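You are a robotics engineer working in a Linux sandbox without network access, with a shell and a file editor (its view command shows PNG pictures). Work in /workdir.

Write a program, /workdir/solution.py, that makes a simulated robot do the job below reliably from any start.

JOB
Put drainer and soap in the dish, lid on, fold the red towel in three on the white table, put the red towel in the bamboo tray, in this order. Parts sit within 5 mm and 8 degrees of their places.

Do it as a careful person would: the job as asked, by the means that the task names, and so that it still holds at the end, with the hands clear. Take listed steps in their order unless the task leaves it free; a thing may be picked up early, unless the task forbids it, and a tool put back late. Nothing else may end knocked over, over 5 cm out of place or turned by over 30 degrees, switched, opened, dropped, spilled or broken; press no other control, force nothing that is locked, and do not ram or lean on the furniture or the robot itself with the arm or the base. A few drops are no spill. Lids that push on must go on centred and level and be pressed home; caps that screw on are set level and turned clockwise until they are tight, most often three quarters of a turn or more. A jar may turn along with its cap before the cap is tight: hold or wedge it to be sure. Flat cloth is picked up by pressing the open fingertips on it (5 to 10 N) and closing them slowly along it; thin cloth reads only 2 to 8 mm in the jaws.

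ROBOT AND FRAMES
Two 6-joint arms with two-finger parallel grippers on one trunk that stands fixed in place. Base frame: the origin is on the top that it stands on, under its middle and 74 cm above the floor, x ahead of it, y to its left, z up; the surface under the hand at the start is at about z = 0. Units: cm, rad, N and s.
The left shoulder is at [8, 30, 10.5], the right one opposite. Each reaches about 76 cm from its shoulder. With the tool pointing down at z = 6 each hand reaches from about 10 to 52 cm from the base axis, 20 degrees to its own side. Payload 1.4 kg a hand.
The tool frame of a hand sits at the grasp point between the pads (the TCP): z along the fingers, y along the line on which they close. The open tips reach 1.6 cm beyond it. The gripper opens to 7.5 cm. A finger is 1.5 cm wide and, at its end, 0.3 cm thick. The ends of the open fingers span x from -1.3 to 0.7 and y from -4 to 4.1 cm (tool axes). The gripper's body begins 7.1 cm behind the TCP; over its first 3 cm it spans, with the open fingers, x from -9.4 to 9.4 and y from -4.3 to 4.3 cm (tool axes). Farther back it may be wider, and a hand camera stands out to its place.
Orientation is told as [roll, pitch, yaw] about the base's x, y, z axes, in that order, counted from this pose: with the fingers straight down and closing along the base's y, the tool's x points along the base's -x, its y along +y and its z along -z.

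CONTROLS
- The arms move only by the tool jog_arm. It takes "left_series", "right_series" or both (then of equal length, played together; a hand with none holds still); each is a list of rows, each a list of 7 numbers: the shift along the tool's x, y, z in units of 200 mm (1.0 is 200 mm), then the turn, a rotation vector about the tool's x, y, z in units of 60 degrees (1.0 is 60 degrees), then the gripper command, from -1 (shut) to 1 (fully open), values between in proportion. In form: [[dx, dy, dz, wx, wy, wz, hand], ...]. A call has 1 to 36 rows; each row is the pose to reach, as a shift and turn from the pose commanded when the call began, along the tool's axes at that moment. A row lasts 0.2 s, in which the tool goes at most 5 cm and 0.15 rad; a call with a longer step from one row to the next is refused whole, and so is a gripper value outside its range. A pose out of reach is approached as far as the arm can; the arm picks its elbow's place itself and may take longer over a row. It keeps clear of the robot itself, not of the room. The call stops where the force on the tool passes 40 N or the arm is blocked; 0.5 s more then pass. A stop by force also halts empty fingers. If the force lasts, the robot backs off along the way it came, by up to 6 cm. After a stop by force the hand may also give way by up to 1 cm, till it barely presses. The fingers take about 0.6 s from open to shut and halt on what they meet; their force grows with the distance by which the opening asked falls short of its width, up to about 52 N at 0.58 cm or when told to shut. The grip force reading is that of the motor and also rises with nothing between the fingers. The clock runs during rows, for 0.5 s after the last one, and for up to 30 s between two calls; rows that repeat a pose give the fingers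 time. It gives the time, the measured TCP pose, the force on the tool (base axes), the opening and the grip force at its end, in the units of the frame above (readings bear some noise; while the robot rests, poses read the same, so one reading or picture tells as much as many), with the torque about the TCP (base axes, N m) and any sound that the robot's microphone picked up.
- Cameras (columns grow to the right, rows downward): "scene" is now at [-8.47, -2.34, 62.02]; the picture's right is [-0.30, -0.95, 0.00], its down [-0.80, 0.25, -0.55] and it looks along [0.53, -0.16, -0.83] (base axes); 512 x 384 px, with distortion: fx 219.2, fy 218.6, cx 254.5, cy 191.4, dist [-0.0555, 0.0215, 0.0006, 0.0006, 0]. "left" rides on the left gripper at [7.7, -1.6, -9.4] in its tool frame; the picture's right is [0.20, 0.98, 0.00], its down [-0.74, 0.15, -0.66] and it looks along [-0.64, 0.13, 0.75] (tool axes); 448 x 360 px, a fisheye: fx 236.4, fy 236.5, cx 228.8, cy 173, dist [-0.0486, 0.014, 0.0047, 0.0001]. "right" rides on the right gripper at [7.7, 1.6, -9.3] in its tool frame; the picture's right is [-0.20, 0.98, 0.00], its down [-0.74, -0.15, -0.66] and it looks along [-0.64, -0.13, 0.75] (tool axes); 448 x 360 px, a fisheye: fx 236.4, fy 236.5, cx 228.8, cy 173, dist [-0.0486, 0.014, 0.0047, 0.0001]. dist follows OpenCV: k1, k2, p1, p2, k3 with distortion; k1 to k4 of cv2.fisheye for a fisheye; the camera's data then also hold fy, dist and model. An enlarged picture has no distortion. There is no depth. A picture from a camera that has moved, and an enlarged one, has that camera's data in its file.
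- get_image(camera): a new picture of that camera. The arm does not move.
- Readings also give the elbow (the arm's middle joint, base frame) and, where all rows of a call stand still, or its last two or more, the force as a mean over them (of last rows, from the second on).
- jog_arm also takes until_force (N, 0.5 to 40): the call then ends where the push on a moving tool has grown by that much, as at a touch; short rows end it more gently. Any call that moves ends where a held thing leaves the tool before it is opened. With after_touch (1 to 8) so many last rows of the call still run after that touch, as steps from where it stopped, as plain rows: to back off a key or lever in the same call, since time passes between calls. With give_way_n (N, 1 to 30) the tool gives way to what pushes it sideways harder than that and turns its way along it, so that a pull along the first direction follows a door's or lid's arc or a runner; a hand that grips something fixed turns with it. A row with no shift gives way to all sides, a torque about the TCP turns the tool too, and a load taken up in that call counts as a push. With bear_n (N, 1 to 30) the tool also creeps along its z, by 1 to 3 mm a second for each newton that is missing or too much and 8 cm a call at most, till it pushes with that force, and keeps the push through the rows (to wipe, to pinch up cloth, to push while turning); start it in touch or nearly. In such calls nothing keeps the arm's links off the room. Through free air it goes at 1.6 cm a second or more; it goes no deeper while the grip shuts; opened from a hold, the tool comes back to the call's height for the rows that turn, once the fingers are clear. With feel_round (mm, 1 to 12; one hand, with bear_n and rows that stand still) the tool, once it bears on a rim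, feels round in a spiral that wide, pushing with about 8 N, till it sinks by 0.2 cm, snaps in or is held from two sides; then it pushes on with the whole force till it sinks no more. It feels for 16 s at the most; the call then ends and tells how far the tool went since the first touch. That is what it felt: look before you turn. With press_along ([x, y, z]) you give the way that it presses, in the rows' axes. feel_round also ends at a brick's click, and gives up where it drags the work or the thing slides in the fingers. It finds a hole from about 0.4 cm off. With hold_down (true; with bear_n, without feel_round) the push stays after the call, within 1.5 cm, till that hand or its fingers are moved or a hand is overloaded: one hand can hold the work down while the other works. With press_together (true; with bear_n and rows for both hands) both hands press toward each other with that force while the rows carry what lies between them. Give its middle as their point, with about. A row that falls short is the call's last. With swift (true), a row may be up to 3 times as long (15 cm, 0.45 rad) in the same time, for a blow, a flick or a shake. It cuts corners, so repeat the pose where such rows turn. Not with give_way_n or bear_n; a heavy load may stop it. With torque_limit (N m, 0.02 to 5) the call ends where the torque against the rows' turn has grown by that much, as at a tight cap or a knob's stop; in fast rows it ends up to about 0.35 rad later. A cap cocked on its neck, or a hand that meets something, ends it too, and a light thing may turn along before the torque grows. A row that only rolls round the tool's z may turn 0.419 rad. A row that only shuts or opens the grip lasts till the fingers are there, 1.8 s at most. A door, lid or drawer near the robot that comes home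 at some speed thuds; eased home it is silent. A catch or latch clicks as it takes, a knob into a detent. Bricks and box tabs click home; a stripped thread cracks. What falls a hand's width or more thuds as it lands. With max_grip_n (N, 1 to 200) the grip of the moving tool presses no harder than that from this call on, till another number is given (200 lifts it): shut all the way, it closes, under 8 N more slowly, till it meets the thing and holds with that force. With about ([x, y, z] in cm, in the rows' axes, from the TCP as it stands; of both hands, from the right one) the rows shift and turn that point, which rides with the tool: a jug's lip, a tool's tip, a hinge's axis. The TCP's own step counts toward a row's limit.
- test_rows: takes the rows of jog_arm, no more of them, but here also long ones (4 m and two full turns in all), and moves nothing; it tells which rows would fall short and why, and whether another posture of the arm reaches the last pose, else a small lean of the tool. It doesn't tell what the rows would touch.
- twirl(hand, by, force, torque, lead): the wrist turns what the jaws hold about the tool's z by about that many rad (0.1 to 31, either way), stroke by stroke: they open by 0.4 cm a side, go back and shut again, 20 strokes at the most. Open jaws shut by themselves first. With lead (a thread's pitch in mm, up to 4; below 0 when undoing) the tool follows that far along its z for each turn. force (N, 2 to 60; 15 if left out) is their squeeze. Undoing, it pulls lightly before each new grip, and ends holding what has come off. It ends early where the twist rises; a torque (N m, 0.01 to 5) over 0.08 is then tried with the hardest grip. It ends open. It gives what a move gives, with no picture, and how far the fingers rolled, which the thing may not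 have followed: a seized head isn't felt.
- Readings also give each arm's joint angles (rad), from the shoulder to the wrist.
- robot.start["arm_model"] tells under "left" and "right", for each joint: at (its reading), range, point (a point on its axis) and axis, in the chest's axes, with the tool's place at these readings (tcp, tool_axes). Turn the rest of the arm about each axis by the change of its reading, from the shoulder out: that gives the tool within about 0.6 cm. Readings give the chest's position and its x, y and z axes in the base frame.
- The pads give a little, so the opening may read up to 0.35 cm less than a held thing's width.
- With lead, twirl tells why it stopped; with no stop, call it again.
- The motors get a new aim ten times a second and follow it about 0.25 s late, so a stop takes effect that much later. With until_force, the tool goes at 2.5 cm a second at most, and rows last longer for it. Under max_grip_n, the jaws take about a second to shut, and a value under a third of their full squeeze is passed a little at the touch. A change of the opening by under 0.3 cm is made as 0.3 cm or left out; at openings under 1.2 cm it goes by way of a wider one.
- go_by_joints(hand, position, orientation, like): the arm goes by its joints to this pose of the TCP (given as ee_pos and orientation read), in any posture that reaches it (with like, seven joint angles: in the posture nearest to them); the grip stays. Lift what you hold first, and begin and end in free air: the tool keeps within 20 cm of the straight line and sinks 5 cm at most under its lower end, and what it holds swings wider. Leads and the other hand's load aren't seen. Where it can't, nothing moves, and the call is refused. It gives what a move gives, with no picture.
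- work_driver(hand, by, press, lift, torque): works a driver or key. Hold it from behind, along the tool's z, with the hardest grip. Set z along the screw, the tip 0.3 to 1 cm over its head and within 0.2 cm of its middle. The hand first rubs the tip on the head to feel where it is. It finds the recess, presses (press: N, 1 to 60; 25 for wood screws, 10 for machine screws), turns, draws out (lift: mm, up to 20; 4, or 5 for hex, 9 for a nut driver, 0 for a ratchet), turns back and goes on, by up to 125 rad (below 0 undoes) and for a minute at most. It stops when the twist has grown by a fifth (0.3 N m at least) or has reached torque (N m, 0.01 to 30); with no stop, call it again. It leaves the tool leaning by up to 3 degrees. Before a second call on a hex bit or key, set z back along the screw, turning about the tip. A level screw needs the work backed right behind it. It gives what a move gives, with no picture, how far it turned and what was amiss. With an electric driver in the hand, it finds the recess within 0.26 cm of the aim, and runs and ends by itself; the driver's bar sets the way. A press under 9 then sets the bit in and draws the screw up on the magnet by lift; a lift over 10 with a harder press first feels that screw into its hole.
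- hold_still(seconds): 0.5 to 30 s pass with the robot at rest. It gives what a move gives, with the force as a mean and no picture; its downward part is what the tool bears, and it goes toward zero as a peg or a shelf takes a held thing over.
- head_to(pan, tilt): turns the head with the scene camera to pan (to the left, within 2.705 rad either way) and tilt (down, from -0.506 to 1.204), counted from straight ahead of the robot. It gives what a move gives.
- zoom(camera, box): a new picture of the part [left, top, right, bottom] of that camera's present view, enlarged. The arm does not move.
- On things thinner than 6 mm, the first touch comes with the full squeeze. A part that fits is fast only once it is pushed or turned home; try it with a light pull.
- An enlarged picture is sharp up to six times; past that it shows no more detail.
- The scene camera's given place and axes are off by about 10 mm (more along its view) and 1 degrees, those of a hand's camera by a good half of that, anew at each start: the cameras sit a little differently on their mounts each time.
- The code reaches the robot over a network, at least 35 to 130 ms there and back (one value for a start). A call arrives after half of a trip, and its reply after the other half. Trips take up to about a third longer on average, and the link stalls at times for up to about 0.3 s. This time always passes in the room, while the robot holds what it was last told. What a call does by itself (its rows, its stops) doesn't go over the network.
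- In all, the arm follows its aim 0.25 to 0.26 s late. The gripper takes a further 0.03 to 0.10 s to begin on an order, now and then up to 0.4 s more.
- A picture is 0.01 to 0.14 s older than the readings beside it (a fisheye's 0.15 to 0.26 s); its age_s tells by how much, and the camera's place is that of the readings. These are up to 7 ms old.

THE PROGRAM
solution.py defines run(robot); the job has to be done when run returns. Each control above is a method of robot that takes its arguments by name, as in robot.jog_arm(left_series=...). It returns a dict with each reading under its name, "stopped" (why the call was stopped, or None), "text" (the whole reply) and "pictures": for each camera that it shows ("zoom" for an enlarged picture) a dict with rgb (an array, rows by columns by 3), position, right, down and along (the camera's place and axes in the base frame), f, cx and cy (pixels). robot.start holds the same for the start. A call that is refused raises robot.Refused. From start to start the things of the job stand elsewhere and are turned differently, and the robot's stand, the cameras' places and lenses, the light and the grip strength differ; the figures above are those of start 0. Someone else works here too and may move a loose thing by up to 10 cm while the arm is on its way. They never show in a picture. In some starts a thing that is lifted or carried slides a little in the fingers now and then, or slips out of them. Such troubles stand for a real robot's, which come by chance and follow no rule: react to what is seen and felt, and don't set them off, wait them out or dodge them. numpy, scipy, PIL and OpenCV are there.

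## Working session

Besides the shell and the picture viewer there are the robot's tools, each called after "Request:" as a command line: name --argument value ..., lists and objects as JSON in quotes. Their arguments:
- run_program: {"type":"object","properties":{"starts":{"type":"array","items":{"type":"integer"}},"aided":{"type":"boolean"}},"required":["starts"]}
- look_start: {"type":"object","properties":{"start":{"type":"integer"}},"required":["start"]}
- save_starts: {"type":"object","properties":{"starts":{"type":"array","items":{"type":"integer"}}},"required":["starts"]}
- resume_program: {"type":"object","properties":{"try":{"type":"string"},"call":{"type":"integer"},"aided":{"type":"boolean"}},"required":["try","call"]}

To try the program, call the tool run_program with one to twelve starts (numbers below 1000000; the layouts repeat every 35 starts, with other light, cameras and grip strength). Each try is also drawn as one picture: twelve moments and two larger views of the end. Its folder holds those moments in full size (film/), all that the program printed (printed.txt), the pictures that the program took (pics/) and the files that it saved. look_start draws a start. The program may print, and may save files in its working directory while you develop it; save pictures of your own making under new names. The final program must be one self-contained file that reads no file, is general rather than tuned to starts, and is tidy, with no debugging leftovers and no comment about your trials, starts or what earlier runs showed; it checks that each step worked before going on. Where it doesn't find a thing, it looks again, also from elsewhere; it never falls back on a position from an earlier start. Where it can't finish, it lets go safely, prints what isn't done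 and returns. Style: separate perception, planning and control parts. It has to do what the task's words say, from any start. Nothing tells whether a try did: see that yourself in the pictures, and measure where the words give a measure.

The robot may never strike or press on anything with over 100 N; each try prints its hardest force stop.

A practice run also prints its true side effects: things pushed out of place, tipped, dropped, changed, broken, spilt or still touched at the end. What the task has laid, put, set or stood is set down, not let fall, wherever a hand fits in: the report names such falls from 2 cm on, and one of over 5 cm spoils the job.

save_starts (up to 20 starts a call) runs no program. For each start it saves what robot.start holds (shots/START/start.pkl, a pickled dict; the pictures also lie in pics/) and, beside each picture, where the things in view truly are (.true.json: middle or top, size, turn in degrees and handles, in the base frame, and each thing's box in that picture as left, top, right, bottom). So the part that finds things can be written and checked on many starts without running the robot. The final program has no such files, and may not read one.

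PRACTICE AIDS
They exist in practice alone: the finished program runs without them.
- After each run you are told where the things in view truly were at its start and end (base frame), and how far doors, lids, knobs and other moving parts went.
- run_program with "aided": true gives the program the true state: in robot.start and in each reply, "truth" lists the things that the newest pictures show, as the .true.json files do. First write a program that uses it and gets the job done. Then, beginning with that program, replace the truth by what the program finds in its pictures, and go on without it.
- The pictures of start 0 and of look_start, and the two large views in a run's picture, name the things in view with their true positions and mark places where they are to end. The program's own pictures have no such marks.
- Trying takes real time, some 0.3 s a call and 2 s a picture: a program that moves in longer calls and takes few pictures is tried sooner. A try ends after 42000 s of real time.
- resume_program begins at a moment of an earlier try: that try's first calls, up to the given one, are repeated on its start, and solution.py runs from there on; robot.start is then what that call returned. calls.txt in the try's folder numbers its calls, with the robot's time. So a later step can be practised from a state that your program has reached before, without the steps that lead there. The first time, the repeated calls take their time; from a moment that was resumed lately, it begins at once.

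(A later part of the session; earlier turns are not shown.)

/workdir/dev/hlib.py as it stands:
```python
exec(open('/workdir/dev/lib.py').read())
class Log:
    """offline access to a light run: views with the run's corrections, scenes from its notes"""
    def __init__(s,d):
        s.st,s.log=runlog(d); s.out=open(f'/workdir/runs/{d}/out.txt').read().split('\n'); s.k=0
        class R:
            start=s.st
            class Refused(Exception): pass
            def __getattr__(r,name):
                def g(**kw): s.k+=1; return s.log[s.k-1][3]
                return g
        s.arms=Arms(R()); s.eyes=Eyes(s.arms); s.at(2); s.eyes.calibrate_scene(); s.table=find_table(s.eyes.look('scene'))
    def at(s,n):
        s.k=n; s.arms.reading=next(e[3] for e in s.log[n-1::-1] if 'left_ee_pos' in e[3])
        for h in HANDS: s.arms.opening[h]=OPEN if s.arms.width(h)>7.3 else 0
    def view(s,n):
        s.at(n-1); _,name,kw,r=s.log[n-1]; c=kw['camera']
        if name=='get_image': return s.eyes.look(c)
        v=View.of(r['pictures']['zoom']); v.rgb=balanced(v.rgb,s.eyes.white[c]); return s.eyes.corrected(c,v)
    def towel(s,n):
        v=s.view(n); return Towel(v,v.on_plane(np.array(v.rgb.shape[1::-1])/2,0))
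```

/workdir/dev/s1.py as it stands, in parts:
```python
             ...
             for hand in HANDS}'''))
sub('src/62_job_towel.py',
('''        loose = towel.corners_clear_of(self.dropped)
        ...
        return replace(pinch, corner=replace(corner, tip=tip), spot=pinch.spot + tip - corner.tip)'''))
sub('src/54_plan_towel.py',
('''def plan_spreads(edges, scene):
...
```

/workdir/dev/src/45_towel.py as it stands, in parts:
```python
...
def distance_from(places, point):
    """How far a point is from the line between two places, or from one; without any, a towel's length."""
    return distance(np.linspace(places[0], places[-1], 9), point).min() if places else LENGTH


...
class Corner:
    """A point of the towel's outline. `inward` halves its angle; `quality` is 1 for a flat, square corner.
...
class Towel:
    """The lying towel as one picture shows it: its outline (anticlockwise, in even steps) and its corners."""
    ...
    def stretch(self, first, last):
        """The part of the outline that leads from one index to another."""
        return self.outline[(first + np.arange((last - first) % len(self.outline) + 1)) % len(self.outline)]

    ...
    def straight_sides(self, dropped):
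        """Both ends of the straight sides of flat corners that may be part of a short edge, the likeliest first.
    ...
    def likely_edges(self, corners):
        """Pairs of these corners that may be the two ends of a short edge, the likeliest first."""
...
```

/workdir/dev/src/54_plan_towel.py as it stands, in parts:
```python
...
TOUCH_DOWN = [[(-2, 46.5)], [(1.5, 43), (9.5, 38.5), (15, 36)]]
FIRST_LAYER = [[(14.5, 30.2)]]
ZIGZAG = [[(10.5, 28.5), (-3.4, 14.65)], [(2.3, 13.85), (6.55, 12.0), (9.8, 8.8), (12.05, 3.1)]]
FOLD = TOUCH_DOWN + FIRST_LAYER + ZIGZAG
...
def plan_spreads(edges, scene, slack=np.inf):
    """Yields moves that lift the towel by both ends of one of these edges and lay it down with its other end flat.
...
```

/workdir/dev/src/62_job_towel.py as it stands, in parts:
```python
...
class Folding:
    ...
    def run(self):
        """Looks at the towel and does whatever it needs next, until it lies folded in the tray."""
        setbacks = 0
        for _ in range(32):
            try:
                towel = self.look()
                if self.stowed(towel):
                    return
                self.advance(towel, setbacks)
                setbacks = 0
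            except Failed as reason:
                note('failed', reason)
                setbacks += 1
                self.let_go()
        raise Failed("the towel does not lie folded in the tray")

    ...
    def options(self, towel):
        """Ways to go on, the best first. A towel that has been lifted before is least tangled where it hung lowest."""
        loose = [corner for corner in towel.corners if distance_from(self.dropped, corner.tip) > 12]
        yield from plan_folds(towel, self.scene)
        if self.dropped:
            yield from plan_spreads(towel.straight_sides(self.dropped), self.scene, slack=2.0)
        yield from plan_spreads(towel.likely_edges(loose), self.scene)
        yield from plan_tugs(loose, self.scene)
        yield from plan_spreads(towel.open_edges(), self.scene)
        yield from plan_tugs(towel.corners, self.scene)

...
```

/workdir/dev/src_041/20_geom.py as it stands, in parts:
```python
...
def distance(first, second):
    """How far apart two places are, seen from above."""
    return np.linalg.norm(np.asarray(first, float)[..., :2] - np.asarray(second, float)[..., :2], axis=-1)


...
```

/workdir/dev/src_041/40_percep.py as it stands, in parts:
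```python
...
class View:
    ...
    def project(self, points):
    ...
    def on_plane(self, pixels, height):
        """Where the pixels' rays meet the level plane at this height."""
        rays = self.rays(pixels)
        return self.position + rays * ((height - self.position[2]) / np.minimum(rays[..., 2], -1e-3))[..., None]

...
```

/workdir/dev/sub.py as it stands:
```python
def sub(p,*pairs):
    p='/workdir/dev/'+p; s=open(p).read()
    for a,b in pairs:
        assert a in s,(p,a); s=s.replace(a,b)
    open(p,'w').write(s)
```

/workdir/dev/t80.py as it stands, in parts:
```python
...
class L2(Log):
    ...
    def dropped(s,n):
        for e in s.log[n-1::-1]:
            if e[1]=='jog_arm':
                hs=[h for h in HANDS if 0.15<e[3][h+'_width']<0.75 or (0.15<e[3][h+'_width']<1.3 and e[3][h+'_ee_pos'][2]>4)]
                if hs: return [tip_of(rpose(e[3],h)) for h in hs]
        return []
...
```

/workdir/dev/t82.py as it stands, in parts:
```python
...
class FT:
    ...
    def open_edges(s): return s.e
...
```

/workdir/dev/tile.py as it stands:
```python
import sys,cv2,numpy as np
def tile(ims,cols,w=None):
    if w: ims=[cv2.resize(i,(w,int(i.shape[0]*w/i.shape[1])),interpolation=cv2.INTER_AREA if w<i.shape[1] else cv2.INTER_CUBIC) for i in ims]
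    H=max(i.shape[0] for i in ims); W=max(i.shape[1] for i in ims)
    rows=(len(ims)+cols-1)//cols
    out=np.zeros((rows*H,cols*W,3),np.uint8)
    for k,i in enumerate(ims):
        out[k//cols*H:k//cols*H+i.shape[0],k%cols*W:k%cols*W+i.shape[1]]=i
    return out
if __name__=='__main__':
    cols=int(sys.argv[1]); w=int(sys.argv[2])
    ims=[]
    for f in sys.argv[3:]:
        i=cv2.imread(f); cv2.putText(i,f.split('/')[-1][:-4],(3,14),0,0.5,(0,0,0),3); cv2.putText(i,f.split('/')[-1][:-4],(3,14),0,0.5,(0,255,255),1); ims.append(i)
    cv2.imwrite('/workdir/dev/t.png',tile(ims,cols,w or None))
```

View /workdir/dev/t.png

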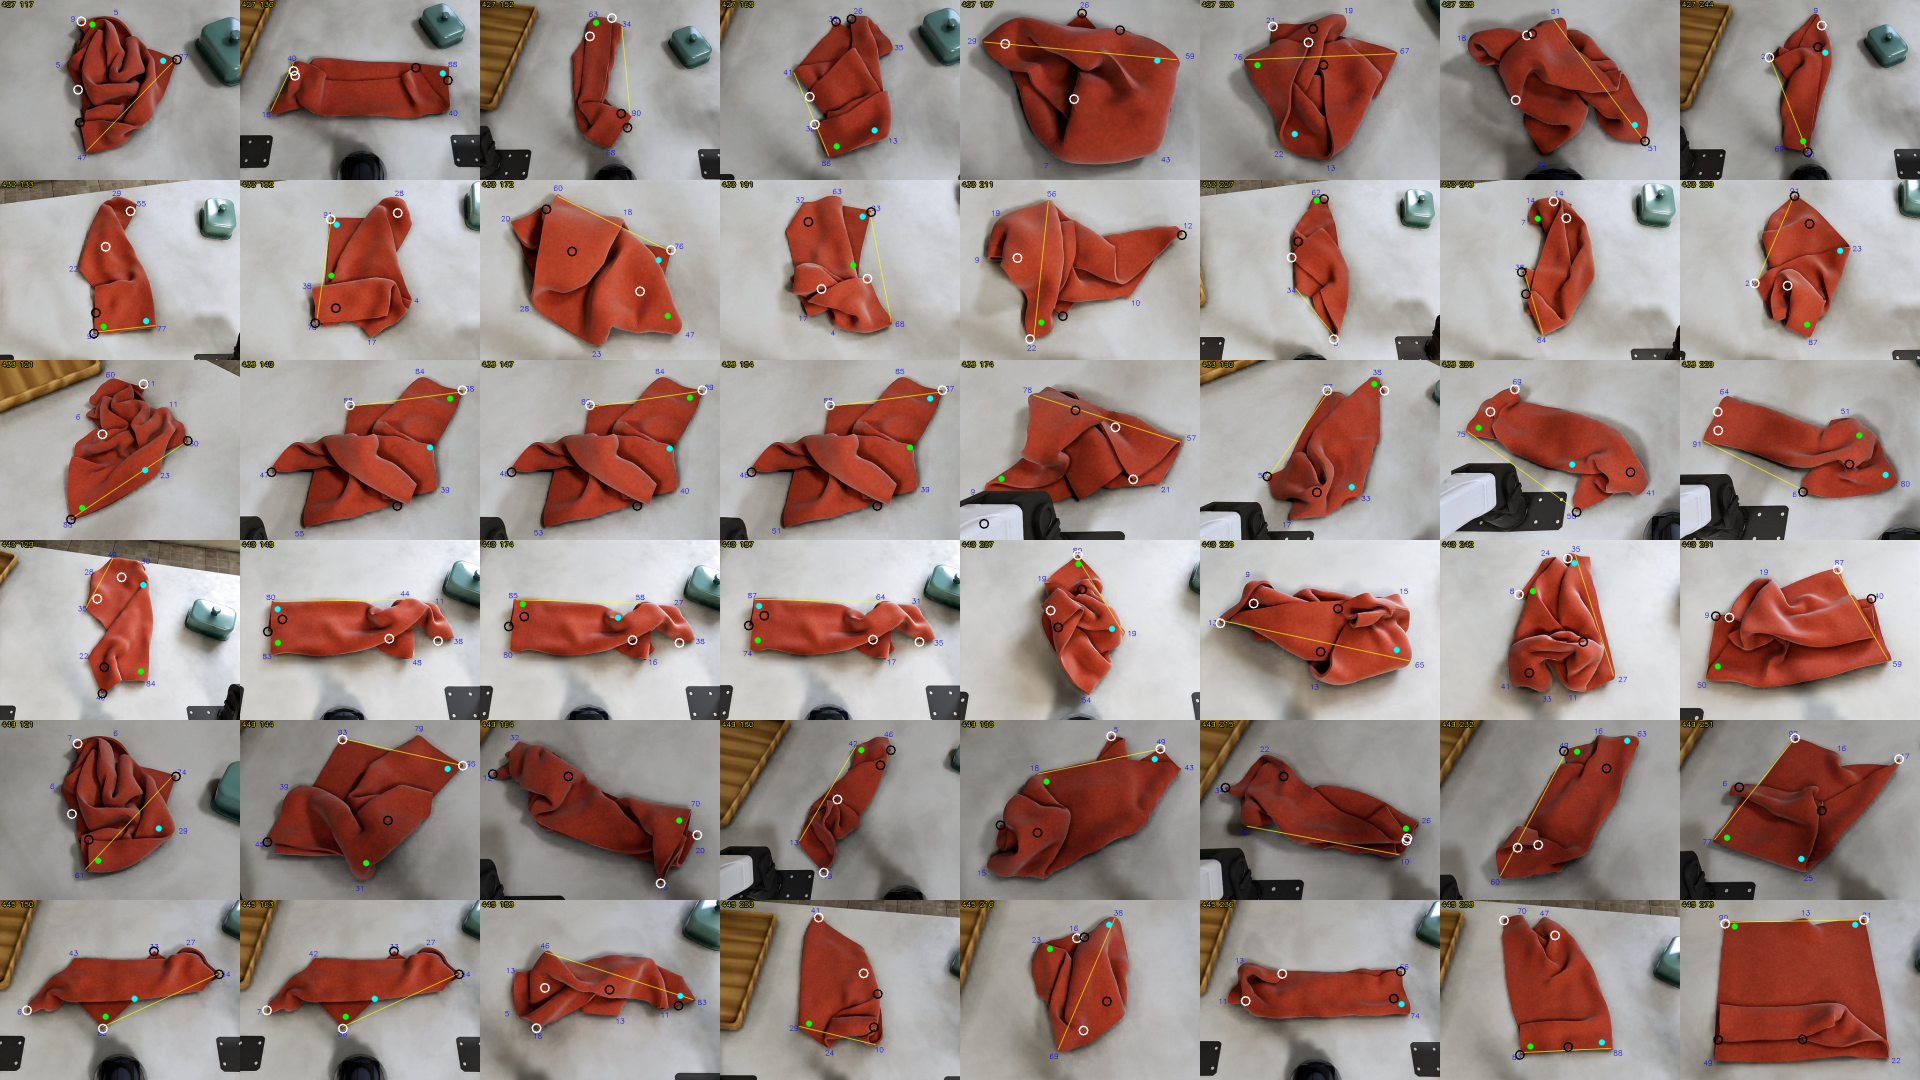

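```bash
cd /workdir/dev; cat > t86.py <<'E'
exec(open('t80.py').read().split("if __name__")[0])
data=[]
for d in sorted(glob.glob('/workdir/runs/042_start*'))+['/workdir/runs/040_start567']:
    d=os.path.basename(d); L=L2(d); k=0
    for i,l in enumerate(L.out):
        if ' towel [' in l and 'True' not in l and ' T look ' in L.out[i+1]:
            n=int(l.split()[0]); v=L.view(n); T=Towel(v,v.on_plane(np.array(v.rgb.shape[1::-1])/2,0)); D=L.dropped(n) if k else []; k+=1
            C=np.array(ast.literal_eval(L.out[i+1].split()[4])); P=[]
            for m in L.out[i+2:]:
                if ' towel [' in m: break
                if ' pinch ' in m: P.append(np.array(ast.literal_eval(m.split()[4])))
            C2=np.array([v.on_plane(p,0.3)[:2] for p in v.project(C)])
            data.append((d,n,T.__dict__|{'corners':[c.__dict__ for c in T.corners]},D,C2,P))
pickle.dump(data,open('tangles.pkl','wb'))
E
python3 t86.py; cat > t87.py <<'E'
exec(open('lib.py').read())
for d,n,Td,D,C,P in pickle.load(open('tangles.pkl','rb')):
    T=Towel.__new__(Towel); T.__dict__=Td; T.corners=[Corner(**c) for c in T.corners]
    def nm(c):
        e=distance(C,c.tip); return 'aAbB'[e.argmin()] if e.min()<3.0 else ('-' if c.juts else '=')
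    def pr(e): return f'{nm(e[0])}{nm(e[1])} {e[0].quality*100:2.0f} {e[1].quality*100:2.0f} d{distance(e[0].tip,e[1].tip):2.0f}'+(f' l{len(T.stretch(e[0].index,e[1].index))/2:2.0f}' if e[0].juts and e[1].juts else '    ')+f' w{distance_from(D,e[0].tip):2.0f},{distance_from(D,e[1].tip):2.0f}'
    loose=[c for c in T.corners if distance_from(D,c.tip)>12]
    took=''.join('aAbB'[distance(C,p).argmin()] if distance(C,p).min()<4.5 else '-' for p in P)
    print(d[-3:],n,'OPEN' if T.open_edges() else '    ','%-2s'%took,'| L',*['%-24s'%(pr(x[0]) if x else '')+t for x,t in ((T.likely_edges(loose),'| A'),(T.likely_edges(T.corners),'| S'),(T.straight_sides(D),'|'))],' '.join(nm(c)+'%d'%(c.quality*100) for c in T.corners if nm(c)!='-'))
E
python3 t87.py
```

```text
420 102      b  | L bB 83 93 d29 l30 w45,45 | A bB 83 93 d29 l30 w45,45 | S =B  0 93 d22     w45,45 | B92 a12 b83
420 118      A  | L -- 49 37 d21 l22 w41,24 | A -b 37 39 d29 l33 w24, 6 | S                         | B24 b38
420 134      -B | L                         | A -- 35 50 d30 l32 w32,11 | S =B  0 95 d12     w24,34 | B94
420 154      -- | L -- 17 43 d18 l21 w17,16 | A -- 17 43 d18 l21 w17,16 | S                         | b19 B37 a40
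420 173      A  | L                         | A a- 27 71 d25 l27 w12, 9 | S                         | a27
420 189      ba | L ab 55 86 d16 l20 w19,21 | A ab 55 86 d16 l20 w19,21 | S                         | a55 B32 b86
420 208      B  | L                         | A -- 11 24 d31 l32 w 4,11 | S                         | B26 b13
420 224      b- | L -b 69 79 d22 l30 w32,17 | A -b 69 79 d22 l30 w32,17 | S b- 79  5 d15 l16 w17,11 | a62 b79 B73
420 231      b- | L -b 67 79 d23 l30 w32,17 | A -b 67 79 d23 l30 w32,17 | S b- 79  5 d15 l16 w17,11 | a62 b79 B72
420 238         | L -b 70 79 d22 l30 w32,17 | A -b 70 79 d22 l30 w32,17 | S b- 79  5 d15 l16 w17,11 | a63 b79 B73
421 100      -B | L bB 96 73 d27 l30 w45,45 | A bB 96 73 d27 l30 w45,45 | S -b 24 96 d13 l14 w45,45 | B73 a44 b96
421 120      -  | L                         | A                         | S =-  0 88 d21     w 6, 8 | b26
421 137      -  | L                         | A -- 10 48 d31 l32 w 3,33 | S                         | B26
421 154      B- | L -- 32 80 d17 l18 w24,31 | A -- 26 80 d29 l34 w12,31 | S -- 32 80 d17 l18 w24,31 | A3
421 174      aA | L Aa 60 93 d17 l20 w29,22 | A bA 92 60 d32 l36 w 9,29 | S a- 93 22 d24 l24 w22, 6 | A60 a93 b92
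421 194 OPEN Bb | L -B 81 84 d30 l31 w18,23 | A -B 81 84 d30 l31 w18,23 | S -B 81 84 d30 l31 w18,23 | B84 a28
422 116      B  | L bB 45 90 d27 l30 w45,45 | A bB 45 90 d27 l30 w45,45 | S =B  0 90 d19     w45,45 | B89 a12 b45
422 132      -a | L                         | A -a 14 86 d31 l32 w 9,32 | S a- 86 72 d11 l12 w32,36 | a86 B77
422 151      -B | L Bb 91 72 d15 l22 w22,29 | A -B 56 91 d31 l32 w10,22 | S =B  0 91 d26     w 6,22 | B90 b72
422 171      -  | L                         | A -- 51 13 d24 l28 w 7,10 | S                         | a25 b10
422 187      A  | L                         | A                         | S                         | b22
422 203      B- | L -B 58 59 d15 l18 w21,23 | A -b 51 40 d23 l28 w11,24 | S                         | b39 B58
422 222      aA | L -a 75 94 d23 l24 w19,20 | A -a 75 94 d23 l24 w19,20 | S -a 75 94 d23 l24 w19,20 | a93 B47
422 241 OPEN Bb | L bB 92 86 d29 l30 w22,18 | A bB 92 86 d29 l30 w22,18 | S bB 92 86 d29 l30 w22,18 | b92 B85
423 152         | L bB 67 83 d26 l28 w45,45 | A bB 67 83 d26 l28 w45,45 | S =B  0 83 d21     w45,45 | B83 a12 b66
423 171      ab | L bB 67 82 d26 l28 w45,45 | A bB 67 82 d26 l28 w45,45 | S =B  0 82 d21     w45,45 | B82 a12 b66
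423 195      b  | L                         | A ba 52 22 d31 l35 w 7, 3 | S                         | b51 a21
423 211      aB | L Ba 68  5 d29 l32 w13,29 | A Ba 68  5 d29 l32 w13,29 | S                         | A34 a5 b25 B67
423 230      b  | L                         | A -- 25 16 d30 l32 w 8, 7 | S                         | b44 a21
423 246      A- | L                         | A Ab 89 35 d27 l29 w31,10 | S -A 21 89 d12 l13 w24,31 | A89 b35
423 265 OPEN b- | L -b 25 90 d21 l29 w17,20 | A b- 90 73 d28 l28 w20, 9 | S b- 90 73 d28 l28 w20, 9 | B32 b89 a7
423 278 OPEN b- | L -b 25 90 d21 l29 w17,20 | A b- 90 72 d28 l28 w20, 9 | S b- 90 72 d28 l28 w20, 9 | B31 b89 a7
423 297      Aa | L aA  9 70 d23 l26 w29,22 | A A- 70 29 d29 l31 w22, 8 | S                         | a8 A70 B22
423 316 OPEN bB | L Bb 93 91 d29 l30 w18,19 | A Bb 93 91 d29 l30 w18,19 | S Bb 93 91 d29 l30 w18,19 | B92 b90 A55
426 116      b  | L bB 95 57 d26 l28 w45,45 | A bB 95 57 d26 l28 w45,45 | S b- 95 23 d16 l16 w45,45 | B57 a21 b95
426 132      -A | L A- 89 37 d29 l33 w25,37 | A A- 89 37 d29 l33 w25,37 | S A= 89  0 d20     w25,31 | a39 b10 A89
426 145      -A | L A- 88 36 d29 l33 w25,37 | A A- 88 36 d29 l33 w25,37 | S A= 88  0 d20     w25,31 | a39 b8 A88
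426 165      b  | L                         | A -b 55 76 d26 l29 w 6,19 | S Ab 16 76 d18 l20 w 3,19 | b75 A15
426 181      A- | L -A 87 71 d14 l16 w35,29 | A -- 87 40 d29 l36 w35,10 | S -A 87 71 d14 l16 w35,29 | A71 b1
426 200      b- | L Bb 78 90 d22 l26 w28,25 | A b- 90 43 d30 l31 w25, 7 | S b- 90 43 d30 l31 w25, 7 | B77 b89
426 213      b- | L Bb 81 89 d22 l26 w28,25 | A b- 89 45 d30 l31 w25, 7 | S b- 89 45 d30 l31 w25, 7 | B80 b89
426 232      A- | L -A 83 90 d18 l18 w25,22 | A A- 90 56 d29 l30 w22, 6 | S -A 83 90 d18 l18 w25,22 | A90
426 251      bB | L Bb 87 94 d27 l28 w26,23 | A Bb 87 94 d27 l28 w26,23 | S Bb 87 94 d27 l28 w26,23 | B86 b93
426 270 OPEN Aa | L aA 87 94 d29 l30 w23,24 | A aA 87 94 d29 l30 w23,24 | S aA 87 94 d29 l30 w23,24 | a87 A94
426 335         | L aA 37 70 d30 l30 w13,14 | A aA 37 70 d30 l30 w13,14 | S                         | B70 a36 A69 b37
427 101         | L -B 48 77 d25 l27 w45,45 | A -B 48 77 d25 l27 w45,45 | S =B  0 77 d18     w45,45 | B76 a8
427 117      aB | L -B 47 77 d25 l27 w45,45 | A -B 47 77 d25 l27 w45,45 | S =B  0 77 d18     w45,45 | B76 a8
427 136      b  | L                         | A a- 42 14 d13 l14 w 7, 8 | S -- 38 86 d12 l12 w10,12 | a41
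427 152      -  | L                         | A B- 85 29 d31 l36 w 6,32 | S                         | B85
427 168      -- | L b- 30 41 d21 l24 w30,17 | A -- 82 41 d28 l35 w 5,23 | S -- 82 12 d11 l12 w 5, 9 | b30 B44 A41
427 187      -  | L                         | A -A 61 32 d22 l27 w13, 7 | S                         | B24 A32
427 208      -- | L -- 72 75 d25 l36 w18,18 | A -- 72 75 d25 l36 w18,18 | S                         | a20
427 228      b  | L -b 22 47 d14 l20 w14,15 | A b- 47 41 d23 l25 w15, 8 | S                         | b47
427 244      bB | L -A  8 29 d22 l24 w37,21 | A Ab 29 82 d29 l34 w21, 8 | S b= 82  0 d32     w 8,24 | A28 b82
427 263      a  | L                         | A                         | S                         | b51 a68
427 279         | L AB 61 59 d20 l28 w17,36 | A -A 82 61 d20 l22 w 6,17 | S -A 82 61 d20 l22 w 6,17 | A61 B58
430 117      b  | L bB 58 54 d27 l29 w45,45 | A bB 58 54 d27 l29 w45,45 | S                         | B54 a14 b57
430 133      b- | L -- 22 78 d25 l34 w15,13 | A b- 96 78 d14 l15 w 5,13 | S b- 96 78 d14 l15 w 5,13 | b95
430 152      -A | L -A 30 92 d18 l20 w31,24 | A Ab 92 75 d28 l31 w24, 4 | S A= 92  0 d18     w24, 6 | A91 b74
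430 172      -A | L                         | A -- 41 72 d29 l34 w12,11 | S -A 41 75 d12 l13 w12, 1 | A75
430 191      Ab | L b- 92 18 d20 l27 w22,17 | A -b 67 92 d28 l31 w 7,22 | S Ab  0 92 d17     w 5,22 | b92
430 211      a  | L                         | A -a 50 21 d23 l33 w11,12 | S                         | b12 a21
430 227      b  | L                         | A -a 39  6 d16 l17 w 4,12 | S                         | b52 a6
430 243      -  | L                         | A B- 35 86 d16 l18 w10, 7 | S                         | A14 B34
430 259      -- | L -B 26 93 d21 l22 w20,31 | A Ba 93 27 d28 l31 w31, 9 | S -- 87 26 d24 l25 w 8,20 | B92 a26
430 278         | L                         | A -B 48 35 d25 l27 w11, 6 | S                         | B35
433 102         | L bB 86 33 d25 l28 w45,45 | A bB 86 33 d25 l28 w45,45 | S b- 86 25 d17 l18 w45,45 | B32 a9 b86
433 121      b- | L bB 88 33 d26 l28 w45,45 | A bB 88 33 d26 l28 w45,45 | S b- 88 25 d17 l18 w45,45 | B32 a12 b88
433 140      a- | L aA 87 91 d19 l24 w22,15 | A aA 87 91 d19 l24 w22,15 | S =a  0 87 d14     w 8,22 | a87 A90 b43
433 147      a- | L aA 87 91 d19 l24 w22,14 | A aA 87 91 d19 l24 w22,14 | S =a  0 87 d14     w 8,22 | a86 A90 b40
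433 154      -a | L aA 87 94 d19 l24 w22,15 | A aA 87 94 d19 l24 w22,15 | S =a  0 87 d14     w 8,22 | a86 A94 b49
433 174      -  | L                         | A -- 61 67 d26 l28 w 4,11 | S                         | 
433 190      a- | L -- 32 43 d32 l34 w13,33 | A Ab 74 55 d25 l27 w25, 6 | S                         | A74 b55
433 209      A- | L                         | A -b 77 60 d31 l36 w 8,13 | S -= 77  0 d27     w 8, 7 | a68 b59
433 229      -- | L                         | A -b 92 68 d23 l27 w 5, 8 | S -= 92  0 d21     w 5, 5 | b67
433 248      -b | L -b 49  7 d28 l32 w15,12 | A -- 60 49 d24 l32 w10,15 | S                         | b6
433 267         | L                         | A                         | S                         | a46 b38
440 113      b  | L bB 88 76 d29 l30 w45,45 | A bB 88 76 d29 l30 w45,45 | S b= 88  0 d20     w45,45 | B75 a21 b88
440 129      -- | L -- 51 36 d23 l25 w40,20 | A -- 51 36 d23 l25 w40,20 | S b- 41 85 d11 l12 w 7,12 | b40
440 148      bB | L                         | A -- 41 81 d31 l34 w 6, 6 | S -- 81 85 d13 l14 w 6, 7 | a34
440 174      B- | L -- 33 65 d14 l18 w40,30 | A -- 65 85 d32 l34 w30, 5 | S =-  0 85 d24     w22, 5 | 
440 187      -B | L a- 37 63 d14 l18 w40,29 | A -- 63 85 d31 l34 w29, 5 | S =-  0 85 d25     w23, 5 | a37
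440 207      A- | L                         | A -A 24 85 d21 l23 w 5,18 | S -A 24 85 d21 l23 w 5,18 | A85
440 226      -  | L                         | A A- 14 64 d30 l34 w 4, 6 | S                         | A14
440 242      Aa | L aA 40  5 d15 l19 w25,17 | A -a 29 40 d27 l30 w10,25 | S                         | a39 A5
440 261      -  | L                         | A -- 50 65 d30 l31 w14, 6 | S a= 87  0 d11     w11, 7 | B39 a86 b13
440 277         | L Aa 88 45 d20 l22 w18,22 | A Aa 88 45 d20 l22 w18,22 | S Aa 88  0 d18     w18,19 | A88 a45
445 131      ab | L -B 84 92 d25 l29 w45,45 | A -B 84 92 d25 l29 w45,45 | S =B  0 92 d16     w45,45 | B91 a9
445 150      A- | L                         | A Ab 87 56 d30 l32 w12, 9 | S A= 87  0 d12     w12, 6 | b56 B33 a7 A87
445 163      A- | L                         | A Ab 88 56 d30 l32 w12, 9 | S A= 88  0 d12     w12, 6 | b56 B32 a7 A87
445 183      b  | L                         | A -- 82 51 d29 l34 w21,10 | S                         | A22
445 200      -  | L                         | A -- 32 11 d19 l22 w13, 6 | S                         | a36
445 216      -- | L -- 34 27 d17 l21 w27,22 | A -- 66 34 d32 l38 w 7,27 | S                         | a6
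445 236      b  | L                         | A                         | S                         | B71
445 253      B- | L                         | A B- 83 91 d19 l20 w 6,14 | S B- 83 91 d19 l20 w 6,14 | B82
445 273 OPEN aA | L Aa 92 83 d28 l30 w28,25 | A Aa 92 83 d28 l30 w28,25 | S Aa 92 83 d28 l30 w28,25 | A91 a82
445 336 OPEN    | L Aa 77 65 d30 l30 w13,14 | A Aa 77 65 d30 l30 w13,14 | S bA 28 77 d14 l15 w 5,13 | A77 a65 B8 b27
446 105      -  | L -B 61 79 d25 l28 w45,45 | A -B 61 79 d25 l28 w45,45 | S =B  0 79 d20     w45,45 | B79 a46 b16
446 121      a  | L a- 92 74 d29 l34 w37,18 | A a- 92 74 d29 l34 w37,18 | S =a  0 92 d17     w21,37 | a91 b36
446 137      Bb | L -B 82 90 d25 l26 w35,18 | A Ba 90 71 d28 l30 w18,11 | S bB  0 90 d20     w32,18 | B90 a70
446 156      aA | L Aa 88 92 d25 l28 w26,24 | A Aa 88 92 d25 l28 w26,24 | S =a  0 92 d19     w23,24 | A87 a92 b62
446 175 OPEN Bb | L bB 95 95 d29 l30 w26,24 | A bB 95 95 d29 l30 w26,24 | S bB 95 95 d29 l30 w26,24 | b95 B95 a33
449 102         | L -B 59 78 d24 l29 w45,45 | A -B 59 78 d24 l29 w45,45 | S -B 30 78 d11 l12 w45,45 | B77 a8
449 121      b- | L -B 59 78 d24 l29 w45,45 | A -B 59 78 d24 l29 w45,45 | S -B 30 78 d11 l12 w45,45 | B77 a7
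449 144      -a | L aA 95 94 d21 l25 w26,16 | A aA 95 94 d21 l25 w26,16 | S -a 38 95 d24 l26 w14,26 | a94 A93 b47
449 164      A  | L                         | A                         | S                         | b10 a13 A18
449 180      -  | L                         | A -- 45 14 d31 l34 w27, 7 | S                         | a26
449 196      -A | L -a 45 13 d14 l19 w27,23 | A A- 49 18 d22 l30 w26,12 | S                         | A49 a13
449 215      A  | L                         | A -a 13 10 d28 l31 w10, 4 | S                         | b38 a9
449 232      B- | L -B 65 49 d16 l18 w36,26 | A B- 49 61 d32 l35 w26, 6 | S                         | B49
449 251      -- | L Aa 19 91 d24 l28 w22,18 | A a- 91 75 d27 l34 w18,10 | S a= 91  0 d14     w18, 4 | A18 a90 B2
449 270      a- | L                         | A -- 74 66 d15 l16 w 7, 9 | S                         | A5
449 289         | L                         | A -- 24 49 d27 l33 w11, 7 | S                         | b37 a6
```

```bash
cd /workdir/dev; python3 - <<'E'
from sub import sub
sub('src/62_job_towel.py',
('''        if self.dropped:
            yield from plan_spreads(towel.straight_sides(self.dropped), self.scene, slack=2.0)
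        yield from plan_spreads(towel.likely_edges(loose), self.scene)
''','''        yield from plan_spreads(towel.likely_edges(loose), self.scene)
        yield from plan_spreads(towel.straight_sides(self.dropped), self.scene, slack=2.0)
'''),('for _ in range(32):','for _ in range(40):'))
sub('src/54_plan_towel.py',
('FIRST_LAYER = [[(14.5, 30.2)]]','FIRST_LAYER = [[(14.3, 30.4)]]'),
('ZIGZAG = [[(10.5, 28.5), (-3.4, 14.65)], [(2.3, 13.85), (6.55, 12.0), (9.8, 8.8), (12.05, 3.1)]]','ZIGZAG = [[(10.3, 28.7), (-3.7, 14.7)], [(2.0, 13.9), (6.3, 12.0), (9.5, 8.8), (11.8, 3.1)]]'))
E
bash mk.sh light; cat src/60_job.py src/70_run.py
```

```text
# ======================================================================================================================
# The job: getting about and looking round
# ======================================================================================================================

class Workplace:
    """The robot at its table: moves the hands through free air and keeps the scene up to date."""

    HEAD_TILT = 1.0

    def __init__(self, robot):
        self.arms = Arms(robot)
        self.eyes = Eyes(self.arms)
        self.scene = None
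        self.pan = None

    def begin(self):
        """Draws both arms back, sets the scene camera right and finds the table."""
        self.play({hand: np.linspace(self.arms.joints(hand), PARKED, 30) for hand in HANDS}, OPEN)
        self.turn_head(0.0)
        if not self.eyes.calibrate_scene():
            self.eyes.calibrate_scene()
        self.scene = Scene(find_table(self.eyes.look("scene")))
        note('table', self.scene.table[0], np.degrees(yaw_of(self.scene.table)), self.eyes.correction['scene'])

    def turn_head(self, pan):
        if pan != self.pan:
            self.arms.call("head_to", pan=pan, tilt=self.HEAD_TILT)
            self.pan = pan

    def play(self, paths, opening):
        """Moves the arms together along paths of joint angles."""
        count = int(max(rows_needed(hand, path)[-1] for hand, path in paths.items())) + 1
        poses = {hand: [(*forward(hand, joints), opening) for joints in spread_over(hand, path, count)]
                 for hand, path in paths.items()}
        if not self.arms.follow(poses):
            raise Failed("an arm was stopped on its way")
        for hand in self.arms.unsure & set(paths):
            self.arms.resync(hand, paths[hand])

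    def travel(self, hand, joints, opening, scene=None):
        """Takes an empty hand to these joint angles, round all that is known to be in the way."""
        if joints is None or joint_room(joints) < 0:
            raise Failed(f"the {hand} hand cannot reach its aim")
        self.arms.check_aim(hand)
        start, other = inverse(hand, *self.arms.aim[hand]), other_hand(hand)
        start = self.arms.joints(hand) if joint_room(start) < -0.05 else start
        if np.abs(joints - start).max() > 0.03:
            path = joint_path(hand, start, joints, opening, Obstacles(scene or self.scene),
                              arm_spheres(other, self.arms.joints(other), OPEN))
            if path is None:
                raise Failed(f"the {hand} arm finds no free way")
            self.play({hand: path}, opening)

    def park(self, swing=0.0):
        """Draws the arms back, swung outward by this angle, the one that is farther from there first."""
        goal = PARKED - [swing, 0, 0, 0, 0, 0]
        for hand in sorted(HANDS, key=lambda hand: -np.abs(self.arms.joints(hand) - goal).sum()):
            self.travel(hand, goal, OPEN)

    def viewpoints(self):
        """Brings one camera after another into place: the head's past the arms, then those of the hands."""
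        for swing, pan in ((0.0, 0.0), (0.9, 0.0), (-0.5, 0.0), (0.9, -0.6), (0.9, 0.6)):
            self.park(swing)
            self.turn_head(pan)
            yield "scene"
        for hand, swing in itertools.product(HANDS[::-1], (0.8, 0.0, -0.8)):
            self.park()
            self.travel(hand, LOOKOUT - [swing, 0, 0, 0, 0, 0], OPEN)
            yield hand

    def survey(self, needed, optional=()):
        """Finds the towel and these things, the needed ones from as many viewpoints as it takes.

        A doubtful sighting of a needed thing counts only if it is the best from three viewpoints.
        """
        scene, doubtful = self.scene, {shape: NOT_SEEN for shape in THINGS if shape in (*needed, *optional)}
        for count, camera in enumerate(self.viewpoints(), 1):
            whole = self.eyes.look(camera)
            for shape in list(doubtful):
                doubtful[shape] = best_fit(doubtful[shape], find_thing(self.eyes, camera, whole, shape, scene))
                if doubtful[shape][1] > BEYOND_DOUBT[shape]:
                    scene.poses[shape], _ = doubtful.pop(shape)
                    doubtful.update({other: NOT_SEEN for other in doubtful if other.material == shape.material})
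            if count == 1:
                overview, scene.cloth = whole, cloth_points(whole, scene.table)
            sighted = {shape: pose for shape, (pose, _) in doubtful.items() if pose}
            missing = [shape for shape in needed if shape in doubtful and (count < 3 or shape not in sighted)]
            scene.poses.update({} if missing else sighted)
            scene.clutter = find_clutter(overview, scene)
            if not missing:
                return
        raise Failed(f"the {missing[0].name} is nowhere to be seen")


# ======================================================================================================================
# The job: the soap dish
# ======================================================================================================================

class Assembly:
    """Puts the drainer, the soap and the lid in their places."""

    ORDER = (DRAINER, SOAP, LID)
    GRIP_FORCE = 25

    def __init__(self, workplace):
        self.place, self.arms, self.eyes = workplace, workplace.arms, workplace.eyes
        self.held, self.misses = None, 0

    def run(self, seated=0):
        """Moves one part after another until both a hand's camera and the head's show them all in their places."""
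        scene = self.place.scene
        for _ in range(24):
            shape = next((later for later in self.ORDER[:seated:-1] if scene.on_dish(later)), self.ORDER[seated])
            try:
                error = self.move(shape, shape is self.ORDER[seated] and not scene.on_dish(LID))
            except Failed as reason:
                note('failed', reason)
                error = self.let_go()
            self.look()
            note('seat error', shape.name, scene.seat_error(shape), error, truth_error(shape))
            tolerance = HANDLING[shape].tolerance
            if error is not None and self.close_enough((error + scene.seat_error(shape)) / 2, tolerance):
                seated += 1
            while not all(map(self.still_seated, self.ORDER[:seated])) and not scene.on_dish(LID):
                seated -= 1
            if seated == len(self.ORDER):
                return
        raise Failed(f"the {self.ORDER[seated].name} is not in its place")

    def look(self):
        """Finds the dish and those parts that no other one covers."""
        self.place.survey((LID,), (DISH,))
        if not self.place.scene.on_dish(LID):
            self.place.survey((SOAP, DISH), (DRAINER,))
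            if not self.place.scene.on_dish(SOAP):
                self.place.survey((DRAINER,))

    @staticmethod
    def close_enough(error, limit):
        return np.linalg.norm(error[:2]) < limit and abs(error[2]) < limit / 4

    def still_seated(self, shape):
        return self.close_enough(self.place.scene.seat_error(shape), 0.9)

    def move(self, shape, into_dish):
        """Takes a part to the dish or to a spare place. If it now sits in the dish, tells how far off it is."""
        scene = self.place.scene
        free = shape is LID or (self.misses < 3 and (scene.in_dish(shape) or not scene.on_dish(shape)))
        transfer = free and plan_transfer(shape, scene, into_dish)
        if not transfer:
            return self.make_room(shape)
        note('plan', shape.name, transfer.hand, np.arccos(-transfer.grip[1][2, 2]), transfer.width, transfer.into_dish)
        dish = self.preview(transfer) if shape is LID and transfer.into_dish else None
        self.take(shape, transfer)
        return self.seat(shape, dish) if transfer.into_dish else self.set_aside(shape, transfer.goal)

    def make_room(self, shape):
        """For a part that can't be moved as things stand: takes the lid away, or draws the part into the clear."""
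        scene, self.misses = self.place.scene, 0
        if shape is LID:
            raise Failed("no hand can move the lid")
        lid_is_near = distance(scene.poses[LID][0], scene.poses[DISH][0]) < 12.5
        if lid_is_near and (scene.in_dish(shape) or room_round(shape, scene) > 2.5):
            self.move(LID, False)
        else:
            self.nudge(shape, *plan_nudge(shape, scene))

    def nudge(self, shape, hand, rot, shift):
        """Presses the shut fingers on the part and draws it along."""
        scene = self.place.scene
        note('nudge', shape.name, hand, np.arccos(-rot[2, 2]), shift)
        touching = tcp_for(raised(scene.poses[shape], shape.height)[0], rot), rot
        self.place.travel(hand, inverse(hand, *raised(touching, HOVER)), OPEN)
        seen = fit_by_hand(self.eyes.look(hand), shape, scene.poses, 2.0, ASKEW, sure=0.3)
        touching = tcp_for(placed(shape.height * UP, seen), rot), rot
        self.arms.set_jaws([hand], 0.0)
        self.arms.settle({hand: raised(touching, 0.8)}, shift=1.0)
        path = [within_reach(hand, (touching[0] + share * (shift - 0.5 * UP), rot)) for share in np.linspace(0, 1.3, 6)]
        self.arms.follow({hand: [pressing(hand, pose, 7.0) for pose in path[:1] + path]}, shift=0.8)
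        note('nudged', self.arms.pose(hand)[0] - touching[0], self.arms.reading[hand + '_wrist_force'])
        self.arms.settle({hand: within_reach(hand, raised(self.arms.pose(hand), HOVER))}, shift=1.5)

    def preview(self, transfer):
        """The dish as the hand sees it from where it will hold the lid, which then hides most of it."""
        hand, scene = transfer.hand, transfer.scene
        high, low = (compose((at_height(transfer.goal[0], height), transfer.goal[1]), transfer.grip)
                     for height in (HANDLING[LID].over_dish, ABOVE_RIM))
        self.place.travel(hand, inverse(hand, *high), OPEN, scene)
        self.arms.settle({hand: low})
        return fit_by_hand(self.eyes.look(hand), DISH, scene.poses, 2.0)

    def take(self, shape, transfer):
        """Grips the part where the hand's camera shows it, and lifts it."""
        hand, poses, start = transfer.hand, dict(transfer.scene.poses), transfer.scene.poses[shape]
        self.misses += 1
        if transfer.scene.in_dish(shape):
            transfer.grip = raised(transfer.grip, max(ABOVE_RIM - lowest_tip(compose(start, transfer.grip)), 0))
        self.place.travel(hand, reaching(hand, raised(compose(start, transfer.grip), HOVER), 0.3), OPEN, transfer.scene)
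        self.straddle(transfer, poses)
        self.arms.set_jaws([hand], 0.0, max_grip_n=self.GRIP_FORCE)
        self.held = transfer
        if not self.holding():
            self.release()
            raise Failed(f"the fingers did not close on the {shape.name}")
        near_dish, self.misses = distance(start[0], poses[DISH][0]) < 12, 0
        height = HANDLING[shape].over_dish if near_dish else HANDLING[shape].carry_height
        self.arms.settle({hand: raised(self.arms.pose(hand), height - start[0][2])})
        transfer.grip = compose(inverted(self.in_hand(shape, self.eyes.look(hand), poses[DISH])), self.arms.pose(hand))

    def straddle(self, transfer, poses):
        """Centres the open fingers over the part by the hand's camera, and lowers them to either side of it."""
        shape, hand, trim = transfer.shape, transfer.hand, np.zeros(3)
        spread = ASKEW if transfer.scene.on_dish(shape) else IN_AIR
        for count in range(6):
            poses[shape] = fit_by_hand(self.eyes.look(hand), shape, poses, 0.0 if count else 2.0, spread)
            goal = compose(poses[shape], transfer.grip)
            goal = within_reach(hand, goal) if spread is ASKEW else goal
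            sideways = at_height(goal[0] - self.arms.pose(hand)[0], 0.0) @ goal[1][:, 1]
            if count and abs(sideways) < 0.22 * (transfer.opening - transfer.width):
                break
            trim = self.arms.approach(hand, (*raised(goal, 1.8), transfer.opening), trim, shift=2.0)
        for _ in range(3):
            trim = self.arms.approach(hand, goal, trim, shift=2.0)
            miss = np.linalg.norm(self.arms.pose(hand)[0] - goal[0])
            note('at grip', self.arms.pose(hand)[0] - goal[0], count)
            if miss < 0.45:
                break
        if miss > 0.9:
            self.arms.settle({hand: within_reach(hand, raised(self.arms.pose(hand), HOVER))})
            raise Failed(f"the fingers do not get round the {shape.name}")

    def holding(self):
        note('width', self.arms.width(self.held.hand), self.arms.reading[self.held.hand + '_gripper_force'])
        return self.arms.squeezes(self.held.hand) and abs(self.arms.width(self.held.hand) - self.held.width) < 0.7

    def held_pose(self):
        return compose(self.arms.pose(self.held.hand), inverted(self.held.grip))

    def in_hand(self, shape, view, dish):
        """Where the picture shows the part that is in the fingers."""
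        if not self.holding():
            raise Failed(f"the {shape.name} has slipped")
        return fit_by_hand(view, shape, {**self.held.scene.poses, shape: self.held_pose(), DISH: dish}, 0.0, IN_HAND)

    def carry(self, shape, *goals):
        """Takes the held part to the first of these poses that it can get to."""
        held = self.held
        path = first_found(carry_path(shape, held.hand, held.grip, self.held_pose(), goal, held.scene, most_lean=0.12)
                           for goal in goals)
        if path is None:
            raise Failed(f"there is no way to carry the {shape.name}")
        if not self.arms.track({held.hand: path}, shift=3.0):
            raise Failed(f"carrying the {shape.name} was cut short")

    def seat(self, shape, previewed):
        """Carries the part over the dish, lines it up by the hand's camera, sets it down and looks how it sits."""
        transfer, handling = self.held, HANDLING[shape]
        hand, dish = transfer.hand, previewed or transfer.scene.poses[DISH]
        spare = [(dish[0] + (handling.over_dish + by) * UP, transfer.goal[1]) for by in (1.0, 0.5, 0.0)]
        self.carry(shape, *spare, (at_height(transfer.goal[0], handling.over_dish), transfer.goal[1]))
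        stage, trim = 0, np.zeros(3)
        for count in range(16):
            view = self.eyes.look(hand)
            part = self.in_hand(shape, view, dish)
            dish = fit_by_hand(view, DISH, {DISH: previewed or dish, shape: part}, 0.0 if count or previewed else 1.6,
                               REVISITED if previewed else NEXT_SIGHT if count else FIRST_SIGHT)
            tool, off = self.arms.pose(hand), distance(compose(inverted(dish), part)[0], (0, 0))
            note('relative', compose(inverted(dish), part)[0], np.degrees(wrap(yaw_of(part) - yaw_of(dish), np.pi)), 'true', truth_error(shape))
            stage = stage + 1 if off < (0.5, 0.2, 0.2)[stage] + 0.015 * count else 0
            if stage == 3:
                break
            bottom = max(SEAT[shape] - 0.05, ABOVE_RIM - lowest_tip(compose(inverted(part), tool)))
            goal = lined_up(tool, part, dish, (handling.last_check + 1.0, handling.last_check, bottom)[stage])
            trim = self.arms.approach(hand, goal, trim * [1, 1, stage < 2], shift=0.8)
        else:
            raise Failed(f"the {shape.name} cannot be lined up")
        if shape is LID:
            self.rock(hand, goal)
        self.release()
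        self.place.scene.poses[shape] = transfer.goal
        return seating_error(self.eyes.look(hand), shape, dish)

    def rock(self, hand, pose):
        """Presses lightly and goes round in a small circle, so that the lid finds its way over the rim."""
        middle, rot = pressing(hand, forward(hand, reaching(hand, pose, 0.16)), 2.5)
        ring = 0.42 * at_height(direction(np.arange(0, 7.1, 0.785)), 0)
        self.arms.track({hand: [within_reach(hand, (middle + step, rot)) for step in (0, *ring, 0)]})

    def set_aside(self, shape, goal):
        self.carry(shape, (at_height(goal[0], HANDLING[shape].carry_height), goal[1]))
        self.arms.settle({self.held.hand: compose(raised(goal, -0.3), self.held.grip)}, shift=1.0)
        self.release()
        self.place.scene.poses[shape] = goal

    def release(self):
        """Opens the fingers and lifts them; where something keeps them from opening, tries again a little higher."""
        hand, self.held = self.held.hand, None
        opening = min(self.arms.width(hand) + 1.9, OPEN)
        for _ in range(4):
            self.arms.set_jaws([hand], opening)
            if self.arms.width(hand) > opening - 0.7:
                break
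            note('blocked', self.arms.width(hand))
            self.arms.set_jaws([hand], 0.0)
            self.arms.settle({hand: raised(self.arms.pose(hand), 0.35)})
        self.arms.settle({hand: raised(self.arms.pose(hand), HOVER)}, shift=1.5, max_grip_n=200)

    def let_go(self):
        """After a mishap: sets down what is still in the fingers, on a free place nearby."""
        if self.held and self.arms.squeezes(self.held.hand):
            shape, now = self.held.shape, self.held_pose()
            scene = replace(self.held.scene, poses={**self.held.scene.poses, shape: now})
            for xy in spare_places(shape, scene, now[0])[:20]:
                try:
                    return self.set_aside(shape, standing(xy, yaw_of(now)))
                except Failed:
                    continue
        if self.held:
            self.release()


# ======================================================================================================================
# The job as a whole
# ======================================================================================================================

class Job:
    """Takes the steps in their order and tells what is left undone."""

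    def __init__(self, robot):
        self.place = Workplace(robot)
        self.undone = []

    def attempt(self, step, what):
        try:
            step()
        except Failed as reason:
            self.undone.append(f"{what}: {reason}")
            return False
        return True

    def run(self):
        if not self.attempt(self.place.begin, "the whole job"):
            return self.undone
        if self.attempt(self.assemble_dish, "the soap dish, and so the towel"):
            lid = self.place.scene.poses[LID]
            self.attempt(self.put_towel_away, "the towel")
            self.attempt(partial(self.check_lid, lid), "the soap dish")
        self.attempt(self.place.park, "drawing the hands back")
        return self.undone

    def assemble_dish(self):
        self.place.survey(THINGS)
        Assembly(self.place).run()
        note('PARTS', [truth_error(s) for s in Assembly.ORDER])

    def put_towel_away(self):
        sliding = Sliding(self.place)
        folding = Folding(self.place, sliding)
        for _ in range(2):
            try:
                folding.run()
            finally:
                self.attempt(sliding.put_back, "putting the tray back")
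            if folding.stowed(folding.look()):
                return
        raise Failed("it does not stay folded in the tray")

    def check_lid(self, seated):
        """If the lid is not where it was put on, sees whether the dish went with it, and else puts it on again."""
        scene, assembly = self.place.scene, Assembly(self.place)
        self.place.survey((LID,))
        if distance(scene.poses[LID][0], seated[0]) > 2.0:
            self.place.survey((LID, DISH))
            scene.poses.update({shape: scene.seat(shape) for shape in (DRAINER, SOAP)})
            if not assembly.still_seated(LID):
                assembly.run(seated=2)


def run(robot):
    undone = Job(robot).run()
    note('END', undone)
    print("Not done: " + "; ".join(undone) + "." if undone else "The job is done.")
```

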